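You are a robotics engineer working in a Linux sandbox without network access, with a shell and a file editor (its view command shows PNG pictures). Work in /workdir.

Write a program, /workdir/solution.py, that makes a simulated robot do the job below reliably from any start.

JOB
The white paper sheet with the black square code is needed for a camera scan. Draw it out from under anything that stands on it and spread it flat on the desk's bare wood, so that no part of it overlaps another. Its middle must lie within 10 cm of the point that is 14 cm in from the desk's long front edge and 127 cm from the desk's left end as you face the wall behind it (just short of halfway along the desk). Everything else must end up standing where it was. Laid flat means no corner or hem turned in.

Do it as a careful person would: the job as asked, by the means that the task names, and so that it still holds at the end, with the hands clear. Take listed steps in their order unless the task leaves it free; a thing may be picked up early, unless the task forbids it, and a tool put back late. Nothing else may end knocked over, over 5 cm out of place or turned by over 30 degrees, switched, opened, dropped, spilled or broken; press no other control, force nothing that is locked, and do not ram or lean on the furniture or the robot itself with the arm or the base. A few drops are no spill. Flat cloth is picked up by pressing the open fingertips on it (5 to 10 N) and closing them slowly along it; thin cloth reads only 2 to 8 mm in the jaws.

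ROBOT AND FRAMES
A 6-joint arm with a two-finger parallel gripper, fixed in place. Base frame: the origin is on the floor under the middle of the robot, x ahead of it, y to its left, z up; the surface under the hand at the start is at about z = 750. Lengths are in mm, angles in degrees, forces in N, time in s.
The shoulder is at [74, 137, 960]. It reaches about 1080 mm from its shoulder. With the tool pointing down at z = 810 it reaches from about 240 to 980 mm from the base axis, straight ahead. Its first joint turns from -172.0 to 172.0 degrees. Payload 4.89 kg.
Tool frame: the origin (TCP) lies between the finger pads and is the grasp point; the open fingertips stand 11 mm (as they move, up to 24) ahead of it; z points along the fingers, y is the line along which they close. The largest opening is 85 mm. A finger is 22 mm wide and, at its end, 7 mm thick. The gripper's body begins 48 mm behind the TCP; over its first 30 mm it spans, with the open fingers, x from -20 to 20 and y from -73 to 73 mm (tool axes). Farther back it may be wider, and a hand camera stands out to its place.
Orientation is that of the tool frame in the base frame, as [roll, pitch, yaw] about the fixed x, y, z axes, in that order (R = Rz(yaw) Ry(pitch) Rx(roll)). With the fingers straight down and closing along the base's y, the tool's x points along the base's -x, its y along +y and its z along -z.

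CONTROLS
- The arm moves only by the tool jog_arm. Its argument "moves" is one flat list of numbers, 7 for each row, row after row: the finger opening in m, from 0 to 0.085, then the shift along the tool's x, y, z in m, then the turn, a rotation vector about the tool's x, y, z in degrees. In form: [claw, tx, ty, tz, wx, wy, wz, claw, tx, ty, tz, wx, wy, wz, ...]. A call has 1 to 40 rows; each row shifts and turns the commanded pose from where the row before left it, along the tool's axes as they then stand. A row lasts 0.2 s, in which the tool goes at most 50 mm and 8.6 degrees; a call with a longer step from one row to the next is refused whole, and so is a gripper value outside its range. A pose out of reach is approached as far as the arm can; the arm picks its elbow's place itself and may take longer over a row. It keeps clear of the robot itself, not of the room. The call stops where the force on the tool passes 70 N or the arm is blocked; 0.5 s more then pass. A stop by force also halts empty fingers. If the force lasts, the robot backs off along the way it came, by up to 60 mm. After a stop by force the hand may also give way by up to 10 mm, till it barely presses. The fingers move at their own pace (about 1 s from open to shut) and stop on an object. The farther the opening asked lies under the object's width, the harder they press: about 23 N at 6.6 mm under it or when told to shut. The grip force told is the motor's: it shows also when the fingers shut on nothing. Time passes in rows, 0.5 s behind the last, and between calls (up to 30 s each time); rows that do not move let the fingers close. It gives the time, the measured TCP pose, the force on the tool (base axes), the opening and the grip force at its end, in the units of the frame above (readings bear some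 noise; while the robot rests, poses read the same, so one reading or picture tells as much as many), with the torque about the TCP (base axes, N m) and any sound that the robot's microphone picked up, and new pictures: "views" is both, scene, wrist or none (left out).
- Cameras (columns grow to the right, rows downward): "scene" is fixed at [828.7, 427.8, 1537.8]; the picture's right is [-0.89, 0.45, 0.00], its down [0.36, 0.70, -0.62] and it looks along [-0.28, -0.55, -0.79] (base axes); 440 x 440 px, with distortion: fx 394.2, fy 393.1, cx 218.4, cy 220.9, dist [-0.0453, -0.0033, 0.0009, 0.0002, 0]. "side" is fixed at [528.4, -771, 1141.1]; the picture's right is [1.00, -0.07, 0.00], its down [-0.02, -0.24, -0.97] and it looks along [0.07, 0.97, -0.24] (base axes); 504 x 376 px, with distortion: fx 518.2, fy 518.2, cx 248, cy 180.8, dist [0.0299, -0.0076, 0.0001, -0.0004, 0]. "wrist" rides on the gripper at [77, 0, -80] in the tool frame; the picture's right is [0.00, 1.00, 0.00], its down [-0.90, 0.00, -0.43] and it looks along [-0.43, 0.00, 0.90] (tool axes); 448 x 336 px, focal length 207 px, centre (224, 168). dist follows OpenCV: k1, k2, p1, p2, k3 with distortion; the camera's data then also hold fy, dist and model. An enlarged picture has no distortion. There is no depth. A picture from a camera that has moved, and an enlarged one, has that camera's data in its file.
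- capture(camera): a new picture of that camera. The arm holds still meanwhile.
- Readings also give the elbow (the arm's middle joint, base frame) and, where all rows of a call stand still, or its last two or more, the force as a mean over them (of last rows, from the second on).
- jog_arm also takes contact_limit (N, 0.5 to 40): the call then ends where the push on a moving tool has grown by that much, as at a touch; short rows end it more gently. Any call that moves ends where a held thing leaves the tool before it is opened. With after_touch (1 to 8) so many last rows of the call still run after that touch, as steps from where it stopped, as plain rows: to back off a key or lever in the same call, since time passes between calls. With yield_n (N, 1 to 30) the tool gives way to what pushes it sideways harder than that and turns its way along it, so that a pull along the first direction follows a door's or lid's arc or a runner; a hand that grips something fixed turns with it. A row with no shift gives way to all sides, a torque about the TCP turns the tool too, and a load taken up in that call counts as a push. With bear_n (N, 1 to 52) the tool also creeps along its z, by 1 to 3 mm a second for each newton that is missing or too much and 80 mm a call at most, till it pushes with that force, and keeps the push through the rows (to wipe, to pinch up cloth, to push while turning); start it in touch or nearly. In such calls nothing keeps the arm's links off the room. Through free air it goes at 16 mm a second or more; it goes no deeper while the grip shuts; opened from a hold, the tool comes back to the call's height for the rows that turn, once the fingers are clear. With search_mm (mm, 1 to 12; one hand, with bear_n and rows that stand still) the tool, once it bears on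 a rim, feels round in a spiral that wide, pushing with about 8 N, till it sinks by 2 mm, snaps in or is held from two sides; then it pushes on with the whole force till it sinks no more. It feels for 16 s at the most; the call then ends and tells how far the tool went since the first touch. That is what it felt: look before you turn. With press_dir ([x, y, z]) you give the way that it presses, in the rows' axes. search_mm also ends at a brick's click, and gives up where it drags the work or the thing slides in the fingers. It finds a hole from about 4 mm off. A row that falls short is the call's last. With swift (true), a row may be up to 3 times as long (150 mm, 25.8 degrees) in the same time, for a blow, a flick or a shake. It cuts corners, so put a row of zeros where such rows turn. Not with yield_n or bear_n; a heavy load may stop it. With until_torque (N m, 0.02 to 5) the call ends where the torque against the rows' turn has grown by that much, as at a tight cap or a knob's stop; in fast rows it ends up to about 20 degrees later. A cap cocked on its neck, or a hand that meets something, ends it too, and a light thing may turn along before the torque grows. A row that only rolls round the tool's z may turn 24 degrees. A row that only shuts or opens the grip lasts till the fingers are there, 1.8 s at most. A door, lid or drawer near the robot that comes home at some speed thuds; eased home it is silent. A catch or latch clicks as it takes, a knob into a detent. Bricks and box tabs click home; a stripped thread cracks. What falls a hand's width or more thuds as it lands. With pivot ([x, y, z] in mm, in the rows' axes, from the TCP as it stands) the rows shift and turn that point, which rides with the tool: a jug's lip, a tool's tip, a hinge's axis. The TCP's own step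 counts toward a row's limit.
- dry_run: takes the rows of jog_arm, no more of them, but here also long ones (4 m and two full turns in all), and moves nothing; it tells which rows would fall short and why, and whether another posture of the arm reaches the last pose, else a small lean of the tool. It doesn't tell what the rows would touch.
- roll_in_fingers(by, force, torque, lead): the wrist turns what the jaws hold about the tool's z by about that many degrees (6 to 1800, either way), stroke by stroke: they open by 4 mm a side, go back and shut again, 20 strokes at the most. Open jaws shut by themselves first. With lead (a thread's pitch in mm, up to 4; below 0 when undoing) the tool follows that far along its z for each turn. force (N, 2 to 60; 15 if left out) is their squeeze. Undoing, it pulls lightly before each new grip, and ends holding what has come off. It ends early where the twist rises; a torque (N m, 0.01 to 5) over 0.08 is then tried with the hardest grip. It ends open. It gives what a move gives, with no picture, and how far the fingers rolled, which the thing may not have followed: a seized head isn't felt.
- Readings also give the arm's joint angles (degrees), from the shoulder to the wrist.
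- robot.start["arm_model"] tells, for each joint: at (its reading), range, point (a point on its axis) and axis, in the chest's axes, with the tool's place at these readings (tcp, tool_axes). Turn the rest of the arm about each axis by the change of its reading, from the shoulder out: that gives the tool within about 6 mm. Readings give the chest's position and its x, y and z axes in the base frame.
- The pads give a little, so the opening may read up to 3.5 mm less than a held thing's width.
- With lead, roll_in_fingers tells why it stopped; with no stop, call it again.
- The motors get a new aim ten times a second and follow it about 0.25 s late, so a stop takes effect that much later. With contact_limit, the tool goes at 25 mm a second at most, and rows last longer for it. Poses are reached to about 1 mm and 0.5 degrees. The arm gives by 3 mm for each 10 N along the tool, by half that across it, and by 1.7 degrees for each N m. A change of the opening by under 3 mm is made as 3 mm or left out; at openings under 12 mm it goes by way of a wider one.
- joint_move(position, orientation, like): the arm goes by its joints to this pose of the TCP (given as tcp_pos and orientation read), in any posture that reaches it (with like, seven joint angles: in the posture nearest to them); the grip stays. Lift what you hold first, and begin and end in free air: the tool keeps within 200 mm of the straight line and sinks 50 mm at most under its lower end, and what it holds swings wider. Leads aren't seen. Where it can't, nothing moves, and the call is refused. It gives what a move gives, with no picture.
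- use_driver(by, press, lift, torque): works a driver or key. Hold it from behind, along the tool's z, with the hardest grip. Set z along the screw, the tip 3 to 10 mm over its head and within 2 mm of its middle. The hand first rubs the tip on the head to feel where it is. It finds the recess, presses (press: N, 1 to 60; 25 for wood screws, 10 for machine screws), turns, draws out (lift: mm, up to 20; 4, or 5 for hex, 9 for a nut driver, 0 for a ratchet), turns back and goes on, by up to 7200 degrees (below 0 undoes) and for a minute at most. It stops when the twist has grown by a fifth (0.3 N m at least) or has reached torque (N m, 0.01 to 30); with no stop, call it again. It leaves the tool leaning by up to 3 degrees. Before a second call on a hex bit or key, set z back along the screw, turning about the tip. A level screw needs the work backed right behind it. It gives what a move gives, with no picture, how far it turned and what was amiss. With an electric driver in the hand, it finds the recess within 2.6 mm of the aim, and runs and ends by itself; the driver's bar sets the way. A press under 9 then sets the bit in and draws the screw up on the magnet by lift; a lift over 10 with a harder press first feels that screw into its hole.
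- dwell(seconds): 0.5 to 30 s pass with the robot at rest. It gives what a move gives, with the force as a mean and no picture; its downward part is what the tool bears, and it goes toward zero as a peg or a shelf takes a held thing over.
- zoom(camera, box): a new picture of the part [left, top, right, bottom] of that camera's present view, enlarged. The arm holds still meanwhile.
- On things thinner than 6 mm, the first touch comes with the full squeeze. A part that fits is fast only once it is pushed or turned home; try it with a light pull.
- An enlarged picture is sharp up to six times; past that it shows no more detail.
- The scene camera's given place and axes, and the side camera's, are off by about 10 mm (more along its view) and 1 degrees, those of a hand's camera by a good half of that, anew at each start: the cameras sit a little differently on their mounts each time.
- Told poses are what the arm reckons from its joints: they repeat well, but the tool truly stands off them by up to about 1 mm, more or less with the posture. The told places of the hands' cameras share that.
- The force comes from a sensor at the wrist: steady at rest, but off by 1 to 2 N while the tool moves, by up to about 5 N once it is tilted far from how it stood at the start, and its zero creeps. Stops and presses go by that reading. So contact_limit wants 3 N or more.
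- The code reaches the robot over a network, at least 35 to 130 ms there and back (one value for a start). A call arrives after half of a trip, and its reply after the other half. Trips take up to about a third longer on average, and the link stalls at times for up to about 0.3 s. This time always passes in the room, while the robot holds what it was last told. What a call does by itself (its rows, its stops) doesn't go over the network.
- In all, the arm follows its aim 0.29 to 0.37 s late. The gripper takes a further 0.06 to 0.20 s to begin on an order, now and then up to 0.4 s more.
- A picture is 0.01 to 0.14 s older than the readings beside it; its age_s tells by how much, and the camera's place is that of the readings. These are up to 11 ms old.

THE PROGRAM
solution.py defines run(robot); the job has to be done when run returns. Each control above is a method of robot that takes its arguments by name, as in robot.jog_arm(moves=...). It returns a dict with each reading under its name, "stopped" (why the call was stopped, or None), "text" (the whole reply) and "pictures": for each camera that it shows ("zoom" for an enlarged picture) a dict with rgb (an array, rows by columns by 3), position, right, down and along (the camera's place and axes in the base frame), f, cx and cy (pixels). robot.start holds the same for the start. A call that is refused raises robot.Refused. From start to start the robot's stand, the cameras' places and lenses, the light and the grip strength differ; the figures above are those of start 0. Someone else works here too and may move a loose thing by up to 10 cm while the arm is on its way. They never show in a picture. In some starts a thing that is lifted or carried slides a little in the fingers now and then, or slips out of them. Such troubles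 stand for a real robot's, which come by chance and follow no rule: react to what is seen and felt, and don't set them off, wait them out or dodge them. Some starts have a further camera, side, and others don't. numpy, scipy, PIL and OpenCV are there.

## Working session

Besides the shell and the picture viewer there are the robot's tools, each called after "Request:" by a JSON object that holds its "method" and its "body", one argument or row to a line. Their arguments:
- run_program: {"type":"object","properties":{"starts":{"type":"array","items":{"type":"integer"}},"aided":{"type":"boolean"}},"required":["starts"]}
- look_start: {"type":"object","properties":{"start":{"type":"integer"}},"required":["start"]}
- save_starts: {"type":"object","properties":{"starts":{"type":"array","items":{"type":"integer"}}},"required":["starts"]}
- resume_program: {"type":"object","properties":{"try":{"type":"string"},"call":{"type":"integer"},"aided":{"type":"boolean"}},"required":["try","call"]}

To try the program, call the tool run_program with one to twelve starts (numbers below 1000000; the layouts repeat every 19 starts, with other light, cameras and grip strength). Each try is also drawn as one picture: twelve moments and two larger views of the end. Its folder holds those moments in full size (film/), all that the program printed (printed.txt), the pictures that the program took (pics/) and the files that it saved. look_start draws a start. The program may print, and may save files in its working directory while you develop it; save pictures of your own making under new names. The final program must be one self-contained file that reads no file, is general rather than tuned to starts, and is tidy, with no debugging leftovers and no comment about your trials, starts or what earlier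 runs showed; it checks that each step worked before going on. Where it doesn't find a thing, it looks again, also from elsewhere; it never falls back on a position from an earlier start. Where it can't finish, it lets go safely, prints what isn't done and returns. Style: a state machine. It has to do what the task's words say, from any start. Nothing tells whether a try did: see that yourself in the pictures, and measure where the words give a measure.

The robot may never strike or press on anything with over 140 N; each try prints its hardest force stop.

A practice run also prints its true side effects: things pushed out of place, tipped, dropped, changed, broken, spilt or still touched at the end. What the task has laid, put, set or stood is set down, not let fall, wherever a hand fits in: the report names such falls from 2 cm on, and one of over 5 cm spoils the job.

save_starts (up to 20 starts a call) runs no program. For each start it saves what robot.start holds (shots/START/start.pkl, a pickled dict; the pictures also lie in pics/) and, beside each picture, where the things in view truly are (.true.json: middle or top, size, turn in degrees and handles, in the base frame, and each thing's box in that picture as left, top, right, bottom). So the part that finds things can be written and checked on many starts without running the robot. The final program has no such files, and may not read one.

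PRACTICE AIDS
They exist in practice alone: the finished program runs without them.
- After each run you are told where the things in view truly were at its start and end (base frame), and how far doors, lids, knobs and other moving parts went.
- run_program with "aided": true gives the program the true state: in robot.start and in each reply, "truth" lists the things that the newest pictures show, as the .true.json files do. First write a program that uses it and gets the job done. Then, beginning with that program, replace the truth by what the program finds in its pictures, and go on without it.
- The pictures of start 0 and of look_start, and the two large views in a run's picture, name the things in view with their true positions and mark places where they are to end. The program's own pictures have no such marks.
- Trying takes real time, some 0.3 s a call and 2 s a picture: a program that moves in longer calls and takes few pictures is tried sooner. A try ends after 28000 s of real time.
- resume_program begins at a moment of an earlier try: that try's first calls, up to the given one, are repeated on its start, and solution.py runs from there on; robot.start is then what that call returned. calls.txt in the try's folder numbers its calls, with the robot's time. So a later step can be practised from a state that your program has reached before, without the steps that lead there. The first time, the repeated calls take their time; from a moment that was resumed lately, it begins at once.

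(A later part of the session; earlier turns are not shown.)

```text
truly, at the end (base frame, mm): marker sheet middle [917.0, 13.0, 753.0], its own corners [[877.0, 190.0, 753.0], [763.0, -84.0, 753.0], [957.0, -165.0, 753.0], [1071.0, 110.0, 754.0]], 100% lying open; desk front strip top [600.0, -370.0, 750.0], turned -90.0 degrees; phone middle [930.0, -26.0, 828.0], turned -93.0 degrees; receiver band button middle [931.0, 60.0, 798.0], slid to -0.0 (shut 0.0, open 1.0); receiver search button middle [936.0, 60.0, 811.0], slid to -0.0 (shut 0.0, open 1.0); receiver channel button middle [927.0, 60.0, 784.0], slid to -0.0 (shut 0.0, open 1.0); receiver power button middle [940.0, 60.0, 825.0], slid to -0.0 (shut 0.0, open 1.0); receiver record button middle [923.0, 60.0, 771.0], slid to -0.0 (shut 0.0, open 1.0); desk mat middle [984.0, -78.0, 751.0], turned -88.0 degrees; aisle side small motor middle [857.0, -156.0, 857.0], turned to 0.0 degrees (shut 0.0, open 360.0); inner whip aerial middle [962.0, 81.0, 875.0], turned to -0.0 degrees (shut 0.0, open 75.0); aisle side propeller middle [851.0, -140.0, 870.0], turned -90.0 degrees; lock nut middle [857.0, -156.0, 877.0], turned -90.0 degrees; black jumper wire middle [1006.0, 27.0, 754.0]; red jumper wire middle [1017.0, 24.0, 754.0]; video receiver middle [938.0, 122.0, 793.0], turned -89.0 degrees
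truly, parts that move: aisle side small motor turns from 0 (shut) to 360 (open) degrees: 0 at the start, 0 to 0 on the way, 0 at the end; inner whip aerial turns from 0 (shut) to 75 (open) degrees: -0 at the start, -0 to -0 on the way, -0 at the end; outer whip aerial turns from 0 (shut) to 75 (open) degrees: -0 at the start, -0 to -0 on the way, -0 at the end; inner heavy motor turns from 0 (shut) to 360 (open) degrees: -0 at the start, -0 to -0 on the way, -0 at the end; battery strap turns from 0 (shut) to 150 (open) degrees: -0 at the start, -0 to -0 on the way, -0 at the end; receiver power button slides from 0 (shut) to 1 (open) mm: -0 at the start, -0 to -0 on the way, -0 at the end; receiver search button slides from 0 (shut) to 1 (open) mm: -0 at the start, -0 to -0 on the way, -0 at the end; receiver band button slides from 0 (shut) to 1 (open) mm: -0 at the start, -0 to -0 on the way, -0 at the end
go 1.9 [470.3, -49.3, 1100.1] [-179.8, 12.0, -179.8] F [-0.2, 0.4, -0.1] M [-0.07, -0.04, -0.02] op 85.1 0.0
go 4.8 [492.5, 161.7, 1287.1] [-179.8, 39.0, -95.9] F [-0.3, 1.0, -0.9] M [0.0, -0.07, 0.01] op 85.1 0.2
go 7.6 [711.8, -14.4, 1027.9] [179.5, 16.9, -172.5] F [-0.1, 1.1, 0.3] M [-0.14, 0.03, -0.03] op 85.1 0.0
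[-15.8, 14.2, 0.0, 96.5, 126.1, 82.9, -22.4]
go 10.1 [739.8, -142.7, 1004.5] [-153.6, 14.9, -101.4] F [0.3, 1.6, 0.7] M [-0.22, 0.13, -0.09] op 85.1 0.2
[-30.5, 18.7, 0.0, 99.5, 140.0, 68.7, -101.5]
go 13.8 [685.9, -11.4, 958.5] [144.5, 14.3, 138.6] F [0.7, 1.6, 0.7] M [-0.18, 0.15, -0.05] op 85.1 0.0
[-25.1, 14.2, 0.0, 118.1, 156.6, 59.9, 18.3]
go 16.4 [800.7, -29.6, 1075.1] [-179.8, 1.4, -159.6] F [-0.6, 0.4, 0.1] M [-0.06, -0.08, -0.01] op 85.1 0.0
[-12.9, 32.9, 0.0, 57.3, 91.5, 89.4, -33.3]
go 19.0 [478.9, -129.6, 1050.2] [180.0, 0.2, 179.9] F [-0.4, 0.0, -0.2] M [0.02, -0.04, 0.0] op 85.1 0.1
jm 22.6 [620.1, -130.0, 999.6] [180.0, -60.2, 0.1] F [1.7, 1.5, 0.3] M [-0.13, 0.21, -0.16] op 85.1 0.1
[-41.4, 8.3, 0.0, 109.2, -9.9, -54.9, -23.8] None
go 24.3 [699.6, -19.9, 879.9] [-179.6, -71.8, -3.7] F [2.3, 1.3, -0.1] M [-0.09, 0.12, -0.16] op 85.1 0.0
      [('marke', [917.0, 13.0, 753.0], None), ('aisle', [857.0, -156.0, 857.0], None), ('phone', [930.0, -26.0, 828.0], -93.0, 77), ('video', [938.0, 122.0, 793.0], -89.0, 73)]
go 25.8 [818.7, -19.6, 833.3] [178.6, -78.1, -1.5] F [2.2, 1.4, -0.2] M [-0.08, 0.07, -0.19] op 85.1 0.2
      [('marke', [917.0, 13.0, 753.0], None), ('phone', [930.0, -26.0, 828.0], -93.0, 77), ('aisle', [857.0, -156.0, 857.0], None), ('video', [938.0, 122.0, 793.0], -89.0, 73), ('black', [1006.0, 27.0, 754.0], None), ('red j', [1017.0, 24.0, 754.0], None)]
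go 27.5 [881.8, -23.1, 818.4] [-179.5, -77.9, -3.3] F [2.4, 1.5, -0.5] M [-0.09, 0.02, -0.2] op 85.1 0.1
      [('marke', [917.0, 13.0, 753.0], None), ('phone', [930.0, -26.0, 828.0], -93.0, 77), ('aisle', [857.0, -156.0, 857.0], None), ('black', [1006.0, 27.0, 754.0], None), ('red j', [1017.0, 24.0, 754.0], None), ('video', [938.0, 122.0, 793.0], -89.0, 73)]

start 3: the program ran to its end; ended at 29 s after 22 calls; force stops 0; side effects: none; picture: runs/019_start3/film.png
truly, at the start (base frame, mm): marker sheet middle [917.0, 63.0, 753.0], its own corners [[877.0, 240.0, 753.0], [763.0, -34.0, 753.0], [957.0, -115.0, 753.0], [1071.0, 159.0, 754.0]], 100% lying open; desk front strip top [600.0, -320.0, 750.0], turned -90.0 degrees; aisle side propeller middle [851.0, -90.0, 870.0], turned -90.0 degrees; aisle side small motor middle [857.0, -106.0, 857.0], turned to 0.0 degrees (shut 0.0, open 360.0)
truly, at the end (base frame, mm): marker sheet middle [917.0, 63.0, 753.0], its own corners [[877.0, 240.0, 753.0], [763.0, -34.0, 753.0], [957.0, -115.0, 753.0], [1071.0, 159.0, 754.0]], 100% lying open; desk front strip top [600.0, -320.0, 750.0], turned -90.0 degrees; phone middle [930.0, 24.0, 828.0], turned -93.0 degrees; phone stand middle [965.0, 22.0, 784.0], turned to 44.0 degrees (shut 0.0, open 44.0); receiver band button middle [931.0, 110.0, 798.0], slid to -0.0 (shut 0.0, open 1.0); receiver search button middle [936.0, 110.0, 811.0], slid to -0.0 (shut 0.0, open 1.0); receiver channel button middle [927.0, 110.0, 784.0], slid to -0.0 (shut 0.0, open 1.0); receiver power button middle [940.0, 110.0, 825.0], slid to -0.0 (shut 0.0, open 1.0); receiver record button middle [923.0, 110.0, 771.0], slid to -0.0 (shut 0.0, open 1.0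); desk mat middle [983.0, -28.0, 751.0], turned -88.0 degrees; aisle side small motor middle [857.0, -106.0, 857.0], turned to 0.0 degrees (shut 0.0, open 360.0); inner whip aerial middle [962.0, 131.0, 875.0], turned to -0.0 degrees (shut 0.0, open 75.0); aisle side propeller middle [851.0, -90.0, 870.0], turned -90.0 degrees; black jumper wire middle [1006.0, 76.0, 754.0]; red jumper wire middle [1017.0, 74.0, 754.0]; video receiver middle [938.0, 172.0, 793.0], turned -89.0 degrees
truly, parts that move: aisle side small motor turns from 0 (shut) to 360 (open) degrees: 0 at the start, 0 to 0 on the way, 0 at the end; inner whip aerial turns from 0 (shut) to 75 (open) degrees: -0 at the start, -0 to -0 on the way, -0 at the end; outer whip aerial turns from 0 (shut) to 75 (open) degrees: -0 at the start, -0 to -0 on the way, -0 at the end; phone stand turns from 0 (shut) to 44 (open) degrees: 44 at the start, 44 to 44 on the way, 44 at the end; inner heavy motor turns from 0 (shut) to 360 (open) degrees: -0 at the start, -0 to -0 on the way, -0 at the end; battery strap turns from 0 (shut) to 150 (open) degrees: -0 at the start, -0 to -0 on the way, -0 at the end; receiver power button slides from 0 (shut) to 1 (open) mm: -0 at the start, -0 to -0 on the way, -0 at the end; receiver search button slides from 0 (shut) to 1 (open) mm: -0 at the start, -0 to -0 on the way, -0 at the end
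go 1.5 [469.7, -50.3, 1099.9] [180.0, 12.0, 179.8] F [0.1, -0.2, 0.1] M [0.02, -0.01, -0.01] op 85.1 0.0
go 4.6 [491.2, 213.0, 1284.3] [-179.7, 37.8, -96.0] F [-1.9, 2.2, 0.4] M [-0.28, -0.14, -0.12] op 85.1 0.1
go 7.5 [713.0, 36.8, 1027.6] [179.6, 16.5, -172.5] F [-0.1, 0.4, 0.4] M [-0.08, 0.0, -0.02] op 85.1 0.1
[-10.7, 14.6, 0.0, 96.1, 126.3, 84.5, -17.5]
go 10.2 [740.4, -93.0, 1004.5] [-153.5, 15.0, -101.0] F [-0.6, 1.5, 1.0] M [-0.23, 0.02, -0.11] op 85.1 0.0
[-26.1, 17.5, 0.0, 101.6, 142.3, 70.1, -97.4]
go 14.1 [686.1, 39.1, 958.8] [144.5, 14.5, 138.6] F [-0.6, 1.1, 1.0] M [-0.2, 0.04, -0.1] op 85.1 0.0
[-19.6, 14.2, 0.0, 119.0, 160.4, 62.4, 24.0]
go 16.8 [801.3, 20.1, 1074.7] [179.8, 1.4, -159.6] F [-0.6, 0.3, -0.3] M [-0.05, -0.07, -0.01] op 85.1 0.2
[-9.2, 33.1, 0.0, 57.1, 91.3, 89.1, -29.5]
go 19.5 [479.5, -79.5, 1050.4] [-179.8, 0.1, 179.8] F [-0.1, 0.4, 0.1] M [-0.05, 0.0, 0.0] op 85.1 0.1
jm 23.4 [619.9, -79.9, 1000.1] [-179.7, -60.2, -0.3] F [0.0, 1.1, 1.5] M [-0.11, 0.2, -0.15] op 85.1 0.0
[-34.8, 5.7, 0.0, 111.8, -7.4, -60.2, -18.9] None
go 25.2 [699.2, 30.0, 879.6] [-180.0, -71.7, -2.9] F [-0.6, 0.9, 1.1] M [-0.09, 0.11, -0.1] op 85.1 0.0
      [('marke', [917.0, 63.0, 753.0], None), ('aisle', [857.0, -106.0, 857.0], None), ('phone', [930.0, 24.0, 828.0], -93.0, 77), ('video', [938.0, 172.0, 793.0], -89.0, 73)]
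go 26.9 [819.3, 29.5, 832.3] [179.5, -78.0, -2.5] F [-1.2, 1.7, 1.2] M [-0.09, 0.15, -0.22] op 85.1 0.1
      [('marke', [917.0, 63.0, 753.0], None), ('phone', [930.0, 24.0, 828.0], -93.0, 77), ('aisle', [857.0, -106.0, 857.0], None), ('video', [938.0, 172.0, 793.0], -89.0, 73), ('black', [1006.0, 76.0, 754.0], None), ('red j', [1017.0, 74.0, 754.0], None)]
go 28.8 [881.8, 26.4, 820.3] [179.2, -78.1, -2.2] F [-1.5, 1.6, 1.4] M [-0.1, 0.17, -0.19] op 85.1 0.1
      [('marke', [917.0, 63.0, 753.0], None), ('phone', [930.0, 24.0, 828.0], -93.0, 77), ('aisle', [857.0, -106.0, 857.0], None), ('black', [1006.0, 76.0, 754.0], None), ('red j', [1017.0, 74.0, 754.0], None), ('video', [938.0, 172.0, 793.0], -89.0, 73)]

start 4: the program ran to its end; ended at 28 s after 22 calls; force stops 0; side effects: none; picture: runs/019_start4/film.png
truly, at the start (base frame, mm): marker sheet middle [917.0, -37.0, 753.0], its own corners [[877.0, 140.0, 753.0], [763.0, -134.0, 753.0], [957.0, -215.0, 753.0], [1071.0, 59.0, 754.0]], 100% lying open; desk front strip top [600.0, -420.0, 750.0], turned -90.0 degrees; propeller nut middle [659.0, 297.0, 907.0], turned -90.0 degrees; aisle side heavy motor middle [659.0, 297.0, 860.0], turned to -0.0 degrees (shut 0.0, open 360.0); lock nut middle [857.0, -206.0, 877.0], turned -90.0 degrees; aisle side propeller middle [851.0, -190.0, 870.0], turned -90.0 degrees; usb stick middle [844.0, 194.0, 758.0], turned -4.0 degrees; aisle side small motor middle [857.0, -206.0, 857.0], turned to 0.0 degrees (shut 0.0, open 360.0); inner whip aerial middle [962.0, 31.0, 875.0], turned to -0.0 degrees (shut 0.0, open 75.0); outer whip aerial middle [961.0, 107.0, 877.0], turned to -0.0 degrees (shut 0.0, open 75.0)
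truly, at the end (base frame, mm): marker sheet middle [917.0, -37.0, 753.0], its own corners [[877.0, 140.0, 753.0], [763.0, -134.0, 753.0], [957.0, -215.0, 753.0], [1071.0, 59.0, 754.0]], 100% lying open; desk front strip top [600.0, -420.0, 750.0], turned -90.0 degrees; phone middle [930.0, -76.0, 828.0], turned -93.0 degrees; phone stand middle [965.0, -78.0, 784.0], turned to 44.0 degrees (shut 0.0, open 44.0); receiver band button middle [931.0, 10.0, 798.0], slid to -0.0 (shut 0.0, open 1.0); receiver search button middle [936.0, 10.0, 811.0], slid to -0.0 (shut 0.0, open 1.0); receiver channel button middle [927.0, 10.0, 784.0], slid to -0.0 (shut 0.0, open 1.0); receiver power button middle [940.0, 10.0, 825.0], slid to -0.0 (shut 0.0, open 1.0); receiver record button middle [923.0, 10.0, 771.0], slid to -0.0 (shut 0.0, open 1.0); desk mat middle [983.0, -128.0, 751.0], turned -88.0 degrees; aisle side small motor middle [857.0, -206.0, 857.0], turned to 0.0 degrees (shut 0.0, open 360.0); inner whip aerial middle [962.0, 31.0, 875.0], turned to -0.0 degrees (shut 0.0, open 75.0); aisle side propeller middle [851.0, -190.0, 870.0], turned -90.0 degrees; lock nut middle [857.0, -206.0, 877.0], turned -90.0 degrees; black jumper wire middle [1006.0, -24.0, 754.0]; red jumper wire middle [1017.0, -26.0, 754.0]
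truly, parts that move: aisle side heavy motor turns from 0 (shut) to 360 (open) degrees: -0 at the start, -0 to -0 on the way, -0 at the end; aisle side small motor turns from 0 (shut) to 360 (open) degrees: 0 at the start, 0 to 0 on the way, 0 at the end; inner whip aerial turns from 0 (shut) to 75 (open) degrees: -0 at the start, -0 to -0 on the way, -0 at the end; outer whip aerial turns from 0 (shut) to 75 (open) degrees: -0 at the start, -0 to -0 on the way, -0 at the end; phone stand turns from 0 (shut) to 44 (open) degrees: 44 at the start, 44 to 44 on the way, 44 at the end; inner heavy motor turns from 0 (shut) to 360 (open) degrees: -0 at the start, -0 to -0 on the way, -0 at the end; receiver power button slides from 0 (shut) to 1 (open) mm: -0 at the start, -0 to -0 on the way, -0 at the end; receiver search button slides from 0 (shut) to 1 (open) mm: -0 at the start, -0 to -0 on the way, -0 at the end
go 1.5 [469.9, -50.1, 1099.9] [180.0, 12.1, -179.8] F [0.2, 0.2, 0.9] M [-0.03, 0.08, -0.01] op 85.2 0.0
go 4.5 [491.5, 113.1, 1287.9] [-180.0, 39.8, -96.2] F [0.4, 0.1, 1.6] M [-0.16, 0.04, 0.02] op 85.2 0.0
go 7.5 [714.6, -62.4, 1028.6] [179.8, 17.0, -172.0] F [-0.1, 0.3, 1.4] M [-0.05, 0.06, 0.0] op 85.2 0.1
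[-20.3, 15.0, 0.0, 95.4, 125.4, 81.9, -27.2]
go 10.1 [739.3, -193.3, 1004.3] [-154.0, 15.2, -101.5] F [-0.1, 0.0, 2.1] M [-0.05, 0.15, 0.01] op 85.2 0.1
[-34.7, 20.6, 0.0, 96.2, 136.5, 67.1, -105.7]
go 14.0 [686.1, -61.5, 958.3] [144.4, 14.5, 138.8] F [-0.5, -0.5, 2.3] M [-0.04, 0.12, 0.05] op 85.2 0.1
[-30.3, 14.8, 0.0, 116.5, 152.8, 57.8, 12.5]
go 16.6 [801.2, -79.9, 1075.0] [-179.7, 1.3, -159.8] F [-0.2, 0.4, 0.3] M [-0.08, -0.03, -0.01] op 85.2 0.2
[-16.7, 33.7, 0.0, 56.1, 91.0, 89.5, -36.9]
go 19.2 [479.5, -180.0, 1049.9] [179.8, 0.2, -179.9] F [0.0, 0.5, -0.2] M [-0.1, 0.03, 0.0] op 85.2 0.1
jm 22.9 [619.7, -179.9, 1000.1] [179.7, -60.1, 0.4] F [-2.0, 0.6, 3.1] M [-0.07, 0.28, 0.02] op 85.2 0.1
[-47.2, 11.7, 0.0, 105.5, -13.1, -50.5, -28.5] None
go 24.7 [699.8, -69.3, 880.0] [-179.4, -71.9, -3.6] F [-2.1, 0.5, 2.6] M [-0.02, 0.3, 0.05] op 85.2 0.1
      [('marke', [917.0, -37.0, 753.0], None), ('aisle', [857.0, -206.0, 857.0], None), ('phone', [930.0, -76.0, 828.0], -93.0, 77), ('video', [938.0, 72.0, 793.0], -89.0, 73)]
go 26.3 [819.4, -70.8, 832.5] [-179.8, -77.9, -3.2] F [-2.9, 0.8, 3.1] M [-0.06, 0.39, 0.02] op 85.2 0.1
      [('marke', [917.0, -37.0, 753.0], None), ('phone', [930.0, -76.0, 828.0], -93.0, 77), ('aisle', [857.0, -206.0, 857.0], None), ('video', [938.0, 72.0, 793.0], -89.0, 73), ('black', [1006.0, -24.0, 754.0], None)]
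go 28.2 [881.7, -74.1, 819.6] [-179.8, -77.9, -3.2] F [-2.8, 0.9, 3.1] M [-0.04, 0.41, 0.01] op 85.2 0.0
      [('marke', [917.0, -37.0, 753.0], None), ('phone', [930.0, -76.0, 828.0], -93.0, 77), ('aisle', [857.0, -206.0, 857.0], None), ('black', [1006.0, -24.0, 754.0], None), ('red j', [1017.0, -26.0, 754.0], None)]

start 6: the program ran to its end; ended at 29 s after 22 calls; force stops 0; side effects: none; picture: runs/019_start6/film.png
truly, at the start (base frame, mm): marker sheet middle [917.0, 63.0, 753.0], its own corners [[877.0, 240.0, 753.0], [763.0, -34.0, 753.0], [957.0, -115.0, 753.0], [1071.0, 160.0, 754.0]], 100% lying open; desk front strip top [600.0, -320.0, 750.0], turned -90.0 degrees
truly, at the end (base frame, mm): marker sheet middle [917.0, 63.0, 753.0], its own corners [[877.0, 240.0, 753.0], [763.0, -34.0, 753.0], [957.0, -115.0, 753.0], [1071.0, 160.0, 754.0]], 100% lying open; desk front strip top [600.0, -320.0, 750.0], turned -90.0 degrees; phone middle [930.0, 24.0, 828.0], turned -93.0 degrees; phone stand middle [965.0, 22.0, 784.0], turned to 44.0 degrees (shut 0.0, open 44.0); receiver band button middle [931.0, 110.0, 798.0], slid to -0.0 (shut 0.0, open 1.0); receiver search button middle [936.0, 110.0, 811.0], slid to -0.0 (shut 0.0, open 1.0); receiver channel button middle [927.0, 110.0, 784.0], slid to -0.0 (shut 0.0, open 1.0); receiver power button middle [940.0, 110.0, 825.0], slid to -0.0 (shut 0.0, open 1.0); receiver record button middle [923.0, 110.0, 771.0], slid to -0.0 (shut 0.0, open 1.0); desk mat middle [984.0, -28.0, 751.0], turned -88.0 degrees; aisle side small motor middle [857.0, -106.0, 857.0], turned to 0.0 degrees (shut 0.0, open 360.0); inner whip aerial middle [962.0, 131.0, 875.0], turned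 to -0.0 degrees (shut 0.0, open 75.0); aisle side propeller middle [851.0, -90.0, 870.0], turned -90.0 degrees; black jumper wire middle [1006.0, 77.0, 754.0]; red jumper wire middle [1017.0, 74.0, 754.0]; video receiver middle [938.0, 172.0, 793.0], turned -89.0 degrees
truly, parts that move: aisle side small motor turns from 0 (shut) to 360 (open) degrees: 0 at the start, 0 to 0 on the way, 0 at the end; inner whip aerial turns from 0 (shut) to 75 (open) degrees: -0 at the start, -0 to -0 on the way, -0 at the end; outer whip aerial turns from 0 (shut) to 75 (open) degrees: -0 at the start, -0 to -0 on the way, -0 at the end; phone stand turns from 0 (shut) to 44 (open) degrees: 44 at the start, 44 to 44 on the way, 44 at the end; inner heavy motor turns from 0 (shut) to 360 (open) degrees: -0 at the start, -0 to -0 on the way, -0 at the end; battery strap turns from 0 (shut) to 150 (open) degrees: -0 at the start, -0 to -0 on the way, -0 at the end; receiver power button slides from 0 (shut) to 1 (open) mm: -0 at the start, -0 to -0 on the way, -0 at the end; receiver search button slides from 0 (shut) to 1 (open) mm: -0 at the start, -0 to -0 on the way, -0 at the end
go 2.3 [469.4, -50.1, 1099.4] [-179.7, 11.8, -179.8] F [-1.0, -0.4, -0.1] M [0.09, -0.14, 0.02] op 85.2 0.1
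go 5.2 [492.9, 211.3, 1286.8] [-179.8, 38.3, -96.2] F [1.3, 0.7, -1.6] M [0.08, 0.1, 0.07] op 85.2 0.0
go 8.1 [712.7, 35.3, 1028.4] [179.7, 16.8, -172.5] F [-1.3, -0.3, 0.1] M [0.04, -0.14, 0.02] op 85.2 0.0
[-10.8, 14.4, 0.0, 96.3, 126.6, 84.5, -17.5]
go 10.7 [740.1, -92.5, 1004.7] [-153.5, 15.0, -101.2] F [-1.8, -0.6, -0.2] M [0.09, -0.21, -0.02] op 85.2 0.0
[-26.1, 17.4, 0.0, 101.8, 142.5, 70.3, -97.2]
go 14.7 [686.1, 39.1, 958.7] [144.6, 14.5, 138.8] F [-1.1, -0.8, -0.5] M [0.13, -0.18, 0.02] op 85.2 0.1
[-19.5, 14.2, 0.0, 118.9, 160.2, 62.4, 23.7]
go 17.2 [801.0, 19.5, 1074.4] [179.7, 1.4, -159.9] F [0.0, 0.4, -0.5] M [-0.04, 0.0, 0.01] op 85.2 0.0
[-9.2, 33.0, 0.0, 57.2, 91.3, 89.1, -29.3]
go 19.8 [480.5, -79.9, 1049.7] [-179.9, 0.3, 179.9] F [0.1, 0.2, -0.2] M [-0.01, 0.04, 0.01] op 85.2 0.1
jm 23.6 [620.3, -79.9, 1000.0] [179.9, -60.2, 0.1] F [-3.4, 0.1, 0.7] M [0.03, -0.13, -0.03] op 85.2 0.1
[-34.8, 5.7, 0.0, 111.7, -7.5, -60.3, -19.1] None
go 25.4 [699.1, 30.8, 879.8] [179.7, -71.9, -2.7] F [-3.9, 0.1, 0.7] M [0.03, -0.07, 0.02] op 85.2 0.1
      [('marke', [917.0, 63.0, 753.0], None), ('aisle', [857.0, -106.0, 857.0], None), ('phone', [930.0, 24.0, 828.0], -93.0, 77), ('video', [938.0, 172.0, 793.0], -89.0, 73)]
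go 26.9 [818.7, 29.8, 832.8] [-178.3, -77.9, -4.6] F [-4.2, 0.9, 1.1] M [0.01, 0.03, -0.11] op 85.2 0.2
      [('marke', [917.0, 63.0, 753.0], None), ('phone', [930.0, 24.0, 828.0], -93.0, 77), ('aisle', [857.0, -106.0, 857.0], None), ('video', [938.0, 172.0, 793.0], -89.0, 73), ('black', [1006.0, 77.0, 754.0], None), ('red j', [1017.0, 74.0, 754.0], None)]
go 28.7 [882.6, 25.8, 819.5] [179.7, -78.1, -2.7] F [-4.3, 0.2, 1.1] M [0.0, 0.01, -0.01] op 85.2 0.0
      [('marke', [917.0, 63.0, 753.0], None), ('phone', [930.0, 24.0, 828.0], -93.0, 77), ('aisle', [857.0, -106.0, 857.0], None), ('black', [1006.0, 77.0, 754.0], None), ('red j', [1017.0, 74.0, 754.0], None), ('video', [938.0, 172.0, 793.0], -89.0, 73)]

start 9: the program ran to its end; ended at 29 s after 22 calls; force stops 0; side effects: none; picture: runs/019_start9/film.png
truly, at the start (base frame, mm): marker sheet middle [917.0, 63.0, 753.0], its own corners [[877.0, 240.0, 753.0], [763.0, -34.0, 753.0], [957.0, -115.0, 753.0], [1071.0, 159.0, 754.0]], 100% lying open; desk front strip top [600.0, -320.0, 750.0], turned -90.0 degrees; propeller nut middle [659.0, 397.0, 907.0], turned -90.0 degrees; aisle side heavy motor middle [659.0, 397.0, 860.0], turned to -0.0 degrees (shut 0.0, open 360.0); usb stick middle [844.0, 294.0, 758.0], turned -4.0 degrees
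truly, at the end (base frame, mm): marker sheet middle [917.0, 63.0, 753.0], its own corners [[877.0, 240.0, 753.0], [763.0, -34.0, 753.0], [957.0, -115.0, 753.0], [1071.0, 159.0, 754.0]], 100% lying open; desk front strip top [600.0, -320.0, 750.0], turned -90.0 degrees; phone middle [930.0, 24.0, 828.0], turned -93.0 degrees; phone stand middle [965.0, 22.0, 784.0], turned to 44.0 degrees (shut 0.0, open 44.0); receiver band button middle [931.0, 110.0, 798.0], slid to -0.0 (shut 0.0, open 1.0); receiver search button middle [936.0, 110.0, 811.0], slid to -0.0 (shut 0.0, open 1.0); receiver channel button middle [927.0, 110.0, 784.0], slid to -0.0 (shut 0.0, open 1.0); receiver power button middle [940.0, 110.0, 825.0], slid to -0.0 (shut 0.0, open 1.0); receiver record button middle [923.0, 110.0, 771.0], slid to -0.0 (shut 0.0, open 1.0); desk mat middle [983.0, -28.0, 751.0], turned -88.0 degrees; aisle side small motor middle [857.0, -106.0, 857.0], turned to 0.0 degrees (shut 0.0, open 360.0); inner whip aerial middle [962.0, 131.0, 875.0], turned to -0.0 degrees (shut 0.0, open 75.0); aisle side propeller middle [851.0, -90.0, 870.0], turned -90.0 degrees; lock nut middle [857.0, -106.0, 877.0], turned -90.0 degrees; black jumper wire middle [1006.0, 76.0, 754.0]; red jumper wire middle [1017.0, 74.0, 754.0]
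truly, parts that move: aisle side heavy motor turns from 0 (shut) to 360 (open) degrees: -0 at the start, -0 to -0 on the way, -0 at the end; aisle side small motor turns from 0 (shut) to 360 (open) degrees: 0 at the start, 0 to 0 on the way, 0 at the end; inner whip aerial turns from 0 (shut) to 75 (open) degrees: -0 at the start, -0 to -0 on the way, -0 at the end; outer whip aerial turns from 0 (shut) to 75 (open) degrees: -0 at the start, -0 to -0 on the way, -0 at the end; phone stand turns from 0 (shut) to 44 (open) degrees: 44 at the start, 44 to 44 on the way, 44 at the end; inner heavy motor turns from 0 (shut) to 360 (open) degrees: -0 at the start, -0 to -0 on the way, -0 at the end; battery strap turns from 0 (shut) to 150 (open) degrees: -0 at the start, -0 to -0 on the way, -0 at the end; receiver power button slides from 0 (shut) to 1 (open) mm: -0 at the start, -0 to -0 on the way, -0 at the end
go 2.0 [469.5, -50.3, 1100.5] [-180.0, 12.0, 180.0] F [-0.3, -0.5, -0.5] M [0.05, -0.04, -0.02] op 85.2 0.0
go 5.0 [492.3, 212.8, 1284.2] [-179.8, 38.0, -96.4] F [0.6, 1.0, -0.3] M [-0.04, 0.05, 0.03] op 85.2 0.1
go 8.1 [713.4, 36.8, 1027.6] [179.9, 16.9, -172.2] F [-0.5, -0.7, -0.3] M [0.07, -0.07, 0.01] op 85.2 0.1
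[-10.6, 14.5, 0.0, 96.4, 126.9, 84.6, -17.7]
go 10.6 [740.0, -92.9, 1003.6] [-153.9, 15.1, -101.5] F [0.1, -0.6, -0.9] M [0.09, -0.04, 0.01] op 85.2 0.1
[-26.1, 17.5, 0.0, 101.6, 142.1, 70.2, -97.1]
go 14.5 [685.5, 38.2, 959.9] [144.4, 14.5, 139.0] F [0.5, -0.4, -0.5] M [0.09, 0.02, 0.04] op 85.2 0.2
[-19.8, 14.0, 0.0, 119.0, 160.0, 62.1, 23.4]
go 17.0 [800.7, 20.1, 1075.1] [179.9, 1.5, -159.8] F [0.1, -0.7, -0.3] M [0.07, 0.01, -0.02] op 85.2 0.0
[-9.1, 32.9, 0.0, 57.4, 91.5, 89.2, -29.3]
go 19.6 [479.6, -80.0, 1049.9] [179.9, 0.1, 179.8] F [-0.1, 0.1, 0.1] M [-0.01, -0.01, -0.02] op 85.2 0.0
jm 23.4 [620.1, -79.7, 999.7] [-179.7, -60.2, -0.1] F [1.3, -1.1, -0.4] M [0.1, 0.07, 0.14] op 85.2 0.0
[-34.9, 5.8, 0.0, 111.7, -7.5, -60.1, -19.1] None
go 25.1 [699.3, 29.0, 879.5] [179.2, -71.7, -2.2] F [1.8, -1.0, -0.6] M [0.03, 0.05, 0.15] op 85.2 0.0
      [('marke', [917.0, 63.0, 753.0], None), ('aisle', [857.0, -106.0, 857.0], None), ('phone', [930.0, 24.0, 828.0], -93.0, 77), ('video', [938.0, 172.0, 793.0], -89.0, 73)]
go 26.7 [819.0, 29.6, 833.2] [-179.7, -78.2, -3.4] F [1.8, -1.3, -0.4] M [0.04, 0.05, 0.18] op 85.2 0.1
      [('marke', [917.0, 63.0, 753.0], None), ('phone', [930.0, 24.0, 828.0], -93.0, 77), ('aisle', [857.0, -106.0, 857.0], None), ('video', [938.0, 172.0, 793.0], -89.0, 73), ('black', [1006.0, 76.0, 754.0], None)]
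go 28.4 [881.7, 26.9, 818.9] [-179.6, -78.1, -3.5] F [2.0, -1.1, -0.2] M [0.03, 0.09, 0.15] op 85.2 0.0
      [('marke', [917.0, 63.0, 753.0], None), ('phone', [930.0, 24.0, 828.0], -93.0, 77), ('aisle', [857.0, -106.0, 857.0], None), ('black', [1006.0, 76.0, 754.0], None), ('red j', [1017.0, 74.0, 754.0], None)]

start 11: the program ran to its end; ended at 31 s after 22 calls; force stops 0; side effects: none; picture: runs/019_start11/film.png
truly, at the start (base frame, mm): marker sheet middle [917.0, 13.0, 753.0], its own corners [[877.0, 190.0, 753.0], [763.0, -84.0, 753.0], [957.0, -165.0, 753.0], [1071.0, 109.0, 754.0]], 100% lying open; desk front strip top [600.0, -370.0, 750.0], turned -90.0 degrees; propeller nut middle [659.0, 347.0, 907.0], turned -90.0 degrees; aisle side heavy motor middle [659.0, 347.0, 860.0], turned to -0.0 degrees (shut 0.0, open 360.0); usb stick middle [844.0, 244.0, 758.0], turned -4.0 degrees; outer whip aerial middle [961.0, 157.0, 877.0], turned to -0.0 degrees (shut 0.0, open 75.0); heavy drone middle [1020.0, 375.0, 952.0], turned -90.0 degrees
truly, at the end (base frame, mm): marker sheet middle [917.0, 13.0, 753.0], its own corners [[877.0, 190.0, 753.0], [763.0, -84.0, 753.0], [957.0, -165.0, 753.0], [1071.0, 109.0, 754.0]], 100% lying open; desk front strip top [600.0, -370.0, 750.0], turned -90.0 degrees; phone middle [930.0, -26.0, 828.0], turned -93.0 degrees; phone stand middle [965.0, -28.0, 784.0], turned to 44.0 degrees (shut 0.0, open 44.0); receiver band button middle [931.0, 60.0, 798.0], slid to -0.0 (shut 0.0, open 1.0); receiver search button middle [936.0, 60.0, 811.0], slid to -0.0 (shut 0.0, open 1.0); receiver channel button middle [927.0, 60.0, 784.0], slid to -0.0 (shut 0.0, open 1.0); receiver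 power button middle [940.0, 60.0, 825.0], slid to -0.0 (shut 0.0, open 1.0); receiver record button middle [923.0, 60.0, 771.0], slid to -0.0 (shut 0.0, open 1.0); desk mat middle [983.0, -78.0, 751.0], turned -88.0 degrees; aisle side small motor middle [857.0, -156.0, 857.0], turned to 0.0 degrees (shut 0.0, open 360.0); inner whip aerial middle [962.0, 81.0, 875.0], turned to -0.0 degrees (shut 0.0, open 75.0); aisle side propeller middle [851.0, -140.0, 870.0], turned -90.0 degrees; lock nut middle [857.0, -156.0, 877.0], turned -90.0 degrees; black jumper wire middle [1006.0, 26.0, 754.0]; red jumper wire middle [1017.0, 24.0, 754.0]
truly, parts that move: aisle side heavy motor turns from 0 (shut) to 360 (open) degrees: -0 at the start, -0 to -0 on the way, -0 at the end; outer whip aerial turns from 0 (shut) to 75 (open) degrees: -0 at the start, -0 to -0 on the way, -0 at the end; aisle side small motor turns from 0 (shut) to 360 (open) degrees: 0 at the start, 0 to 0 on the way, 0 at the end; inner whip aerial turns from 0 (shut) to 75 (open) degrees: -0 at the start, -0 to -0 on the way, -0 at the end; phone stand turns from 0 (shut) to 44 (open) degrees: 44 at the start, 44 to 44 on the way, 44 at the end; inner heavy motor turns from 0 (shut) to 360 (open) degrees: -0 at the start, -0 to -0 on the way, -0 at the end; battery strap turns from 0 (shut) to 150 (open) degrees: -0 at the start, -0 to -0 on the way, -0 at the end; receiver power button slides from 0 (shut) to 1 (open) mm: -0 at the start, -0 to -0 on the way, -0 at the end
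go 2.6 [469.8, -49.1, 1099.8] [179.9, 12.2, -180.0] F [0.1, -0.4, -0.1] M [0.06, 0.04, 0.01] op 85.1 0.0
go 5.9 [492.8, 162.6, 1286.4] [179.7, 38.9, -96.4] F [0.0, -0.6, -1.1] M [0.22, 0.01, 0.05] op 85.1 0.2
go 9.0 [712.8, -13.4, 1029.1] [-180.0, 16.7, -172.0] F [-0.4, -0.1, -0.2] M [0.01, -0.07, 0.01] op 85.1 0.0
[-15.5, 14.4, 0.0, 96.2, 125.9, 83.4, -22.6]
go 11.8 [740.4, -142.7, 1003.7] [-153.7, 15.3, -101.6] F [0.0, -0.1, 0.5] M [0.04, 0.05, 0.01] op 85.1 0.0
[-30.6, 18.9, 0.0, 99.5, 139.9, 68.4, -101.2]
go 15.8 [685.3, -11.9, 958.6] [144.1, 14.7, 138.5] F [0.2, 0.7, -0.7] M [-0.01, -0.02, -0.03] op 85.1 0.0
[-25.3, 14.2, 0.0, 118.5, 157.4, 59.6, 18.2]
go 18.6 [801.6, -29.1, 1074.1] [-179.9, 1.1, -159.6] F [-0.8, -0.9, -0.3] M [0.12, -0.1, 0.03] op 85.1 0.1
[-12.8, 33.3, 0.0, 56.8, 91.1, 89.5, -33.2]
go 21.3 [480.2, -129.4, 1050.1] [179.7, -0.1, 179.9] F [0.0, -0.7, -0.4] M [0.11, 0.02, 0.01] op 85.1 0.1
jm 25.2 [620.1, -129.7, 999.8] [-179.8, -60.2, -0.1] F [0.4, 0.8, 0.5] M [-0.02, 0.13, -0.07] op 85.1 0.0
[-41.4, 8.3, 0.0, 109.1, -9.9, -54.9, -23.7] None
go 27.1 [699.5, -20.6, 880.4] [179.3, -71.7, -2.6] F [0.1, 0.5, 0.4] M [0.01, 0.07, -0.07] op 85.1 0.0
      [('marke', [917.0, 13.0, 753.0], None), ('aisle', [857.0, -156.0, 857.0], None), ('phone', [930.0, -26.0, 828.0], -93.0, 77), ('video', [938.0, 122.0, 793.0], -89.0, 73)]
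go 28.9 [818.1, -19.6, 832.9] [-179.3, -78.1, -3.7] F [0.3, 0.9, -0.2] M [0.03, 0.0, -0.15] op 85.1 0.1
      [('marke', [917.0, 13.0, 753.0], None), ('phone', [930.0, -26.0, 828.0], -93.0, 77), ('aisle', [857.0, -156.0, 857.0], None), ('video', [938.0, 122.0, 793.0], -89.0, 73), ('black', [1006.0, 26.0, 754.0], None)]
go 30.9 [882.3, -22.8, 819.5] [-179.2, -78.1, -3.7] F [-0.2, 1.4, 0.5] M [-0.02, 0.11, -0.19] op 85.1 0.0
      [('marke', [917.0, 13.0, 753.0], None), ('phone', [930.0, -26.0, 828.0], -93.0, 77), ('aisle', [857.0, -156.0, 857.0], None), ('black', [1006.0, 26.0, 754.0], None), ('red j', [1017.0, 24.0, 754.0], None)]

start 12: the program ran to its end; ended at 30 s after 22 calls; force stops 0; side effects: none; picture: runs/019_start12/film.png
truly, at the start (base frame, mm): marker sheet middle [917.0, 63.0, 753.0], its own corners [[877.0, 240.0, 753.0], [763.0, -34.0, 753.0], [957.0, -115.0, 753.0], [1071.0, 160.0, 754.0]], 100% lying open; desk front strip top [600.0, -320.0, 750.0], turned -90.0 degrees; lock nut middle [857.0, -106.0, 877.0], turned -90.0 degrees; aisle side propeller middle [851.0, -90.0, 870.0], turned -90.0 degrees; aisle side small motor middle [857.0, -106.0, 857.0], turned to 0.0 degrees (shut 0.0, open 360.0); phone middle [930.0, 24.0, 828.0], turned -93.0 degrees; cream flight battery middle [984.0, -90.0, 881.0], turned -90.0 degrees; phone stand middle [965.0, 22.0, 784.0], turned to 44.0 degrees (shut 0.0, open 44.0); inner whip aerial middle [962.0, 131.0, 875.0], turned to -0.0 degrees (shut 0.0, open 75.0); outer propeller middle [948.0, -293.0, 870.0], turned -90.0 degrees; long-legged drone middle [1015.0, -132.0, 828.0], turned -90.0 degrees; desk mat middle [984.0, -28.0, 751.0], turned -88.0 degrees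; propeller nut middle [1035.0, 64.0, 911.0], turned -90.0 degrees; video receiver middle [938.0, 172.0, 793.0], turned -89.0 degrees; inner heavy motor middle [1035.0, 64.0, 864.0], turned to -0.0 degrees (shut 0.0, open 360.0); outer whip aerial middle [961.0, 208.0, 877.0], turned to -0.0 degrees (shut 0.0, open 75.0)
truly, at the end (base frame, mm): marker sheet middle [917.0, 63.0, 753.0], its own corners [[877.0, 240.0, 753.0], [763.0, -34.0, 753.0], [957.0, -115.0, 753.0], [1071.0, 160.0, 754.0]], 100% lying open; desk front strip top [600.0, -320.0, 750.0], turned -90.0 degrees; phone middle [930.0, 24.0, 828.0], turned -93.0 degrees; phone stand middle [965.0, 22.0, 784.0], turned to 44.0 degrees (shut 0.0, open 44.0); receiver band button middle [931.0, 110.0, 798.0], slid to -0.0 (shut 0.0, open 1.0); receiver search button middle [936.0, 110.0, 811.0], slid to -0.0 (shut 0.0, open 1.0); receiver channel button middle [927.0, 110.0, 784.0], slid to -0.0 (shut 0.0, open 1.0); receiver power button middle [940.0, 110.0, 825.0], slid to -0.0 (shut 0.0, open 1.0); receiver record button middle [923.0, 110.0, 771.0], slid to -0.0 (shut 0.0, open 1.0); desk mat middle [984.0, -28.0, 751.0], turned -88.0 degrees; aisle side small motor middle [857.0, -106.0, 857.0], turned to 0.0 degrees (shut 0.0, open 360.0); inner whip aerial middle [962.0, 131.0, 875.0], turned to -0.0 degrees (shut 0.0, open 75.0); aisle side propeller middle [851.0, -90.0, 870.0], turned -90.0 degrees; lock nut middle [857.0, -106.0, 877.0], turned -90.0 degrees; black jumper wire middle [1006.0, 77.0, 754.0]; red jumper wire middle [1017.0, 74.0, 754.0]
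truly, parts that move: aisle side small motor turns from 0 (shut) to 360 (open) degrees: 0 at the start, 0 to 0 on the way, 0 at the end; phone stand turns from 0 (shut) to 44 (open) degrees: 44 at the start, 44 to 44 on the way, 44 at the end; inner whip aerial turns from 0 (shut) to 75 (open) degrees: -0 at the start, -0 to -0 on the way, -0 at the end; inner heavy motor turns from 0 (shut) to 360 (open) degrees: -0 at the start, -0 to -0 on the way, -0 at the end; outer whip aerial turns from 0 (shut) to 75 (open) degrees: -0 at the start, -0 to -0 on the way, -0 at the end; receiver power button slides from 0 (shut) to 1 (open) mm: -0 at the start, -0 to -0 on the way, -0 at the end; receiver search button slides from 0 (shut) to 1 (open) mm: -0 at the start, -0 to -0 on the way, -0 at the end; receiver band button slides from 0 (shut) to 1 (open) mm: -0 at the start, -0 to -0 on the way, -0 at the end
go 1.9 [469.3, -49.5, 1100.0] [179.8, 12.2, -180.0] F [0.1, -0.2, 0.0] M [0.05, 0.02, 0.0] op 85.2 0.1
go 5.1 [493.3, 212.5, 1283.4] [-179.9, 37.5, -96.2] F [1.1, -1.1, -0.7] M [0.23, 0.12, 0.1] op 85.2 0.0
go 8.1 [712.9, 37.8, 1028.1] [179.6, 16.8, -172.4] F [0.1, -0.1, 0.1] M [0.02, 0.02, 0.02] op 85.2 0.0
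[-10.6, 14.5, 0.0, 96.3, 126.7, 84.5, -17.5]
go 10.8 [739.5, -93.3, 1003.6] [-153.6, 15.1, -101.3] F [0.5, -0.9, 0.1] M [0.13, 0.09, 0.1] op 85.2 0.0
[-26.2, 17.5, 0.0, 101.9, 142.5, 70.1, -97.2]
go 14.7 [686.4, 39.0, 958.9] [144.3, 14.3, 138.6] F [1.0, -1.4, 0.1] M [0.21, 0.11, 0.18] op 85.2 0.0
[-19.6, 14.2, 0.0, 118.9, 160.2, 62.1, 24.0]
go 17.4 [800.7, 20.7, 1075.2] [179.9, 1.3, -159.7] F [0.0, 0.1, -0.3] M [-0.02, -0.01, -0.01] op 85.2 0.2
[-9.1, 33.0, 0.0, 57.2, 91.3, 89.3, -29.3]
go 20.1 [480.2, -79.8, 1049.1] [-179.7, 0.3, -179.9] F [0.3, -0.4, -0.1] M [0.08, 0.04, 0.0] op 85.2 0.0
jm 24.0 [619.7, -80.2, 999.5] [-179.9, -60.3, 0.0] F [1.4, -1.1, -0.3] M [0.13, 0.05, 0.18] op 85.2 0.0
[-34.9, 5.7, 0.0, 111.8, -7.4, -60.1, -19.1] None
go 25.9 [699.2, 29.8, 880.1] [179.3, -71.5, -2.4] F [2.0, -1.2, -0.9] M [0.11, -0.06, 0.2] op 85.2 0.1
      [('marke', [917.0, 63.0, 753.0], None), ('aisle', [857.0, -106.0, 857.0], None), ('phone', [930.0, 24.0, 828.0], -93.0, 77), ('video', [938.0, 172.0, 793.0], -89.0, 73)]
go 27.5 [819.5, 30.0, 833.9] [-179.8, -78.3, -3.3] F [2.0, -1.2, -1.5] M [0.08, -0.17, 0.21] op 85.2 0.0
      [('marke', [917.0, 63.0, 753.0], None), ('phone', [930.0, 24.0, 828.0], -93.0, 77), ('aisle', [857.0, -106.0, 857.0], None), ('video', [938.0, 172.0, 793.0], -89.0, 73), ('black', [1006.0, 77.0, 754.0], None)]
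go 29.4 [882.2, 27.2, 818.6] [-179.8, -78.2, -3.3] F [1.6, -1.3, -1.0] M [0.09, -0.12, 0.22] op 85.2 0.0
      [('marke', [917.0, 63.0, 753.0], None), ('phone', [930.0, 24.0, 828.0], -93.0, 77), ('aisle', [857.0, -106.0, 857.0], None), ('black', [1006.0, 77.0, 754.0], None), ('red j', [1017.0, 74.0, 754.0], None)]

start 13: the program ran to its end; ended at 28 s after 22 calls; force stops 0; side effects: none; picture: runs/019_start13/film.png
truly, at the start (base frame, mm): marker sheet middle [917.0, -37.0, 753.0], its own corners [[877.0, 140.0, 753.0], [763.0, -134.0, 753.0], [957.0, -215.0, 753.0], [1071.0, 59.0, 754.0]], 100% lying open; desk front strip top [600.0, -420.0, 750.0], turned -90.0 degrees
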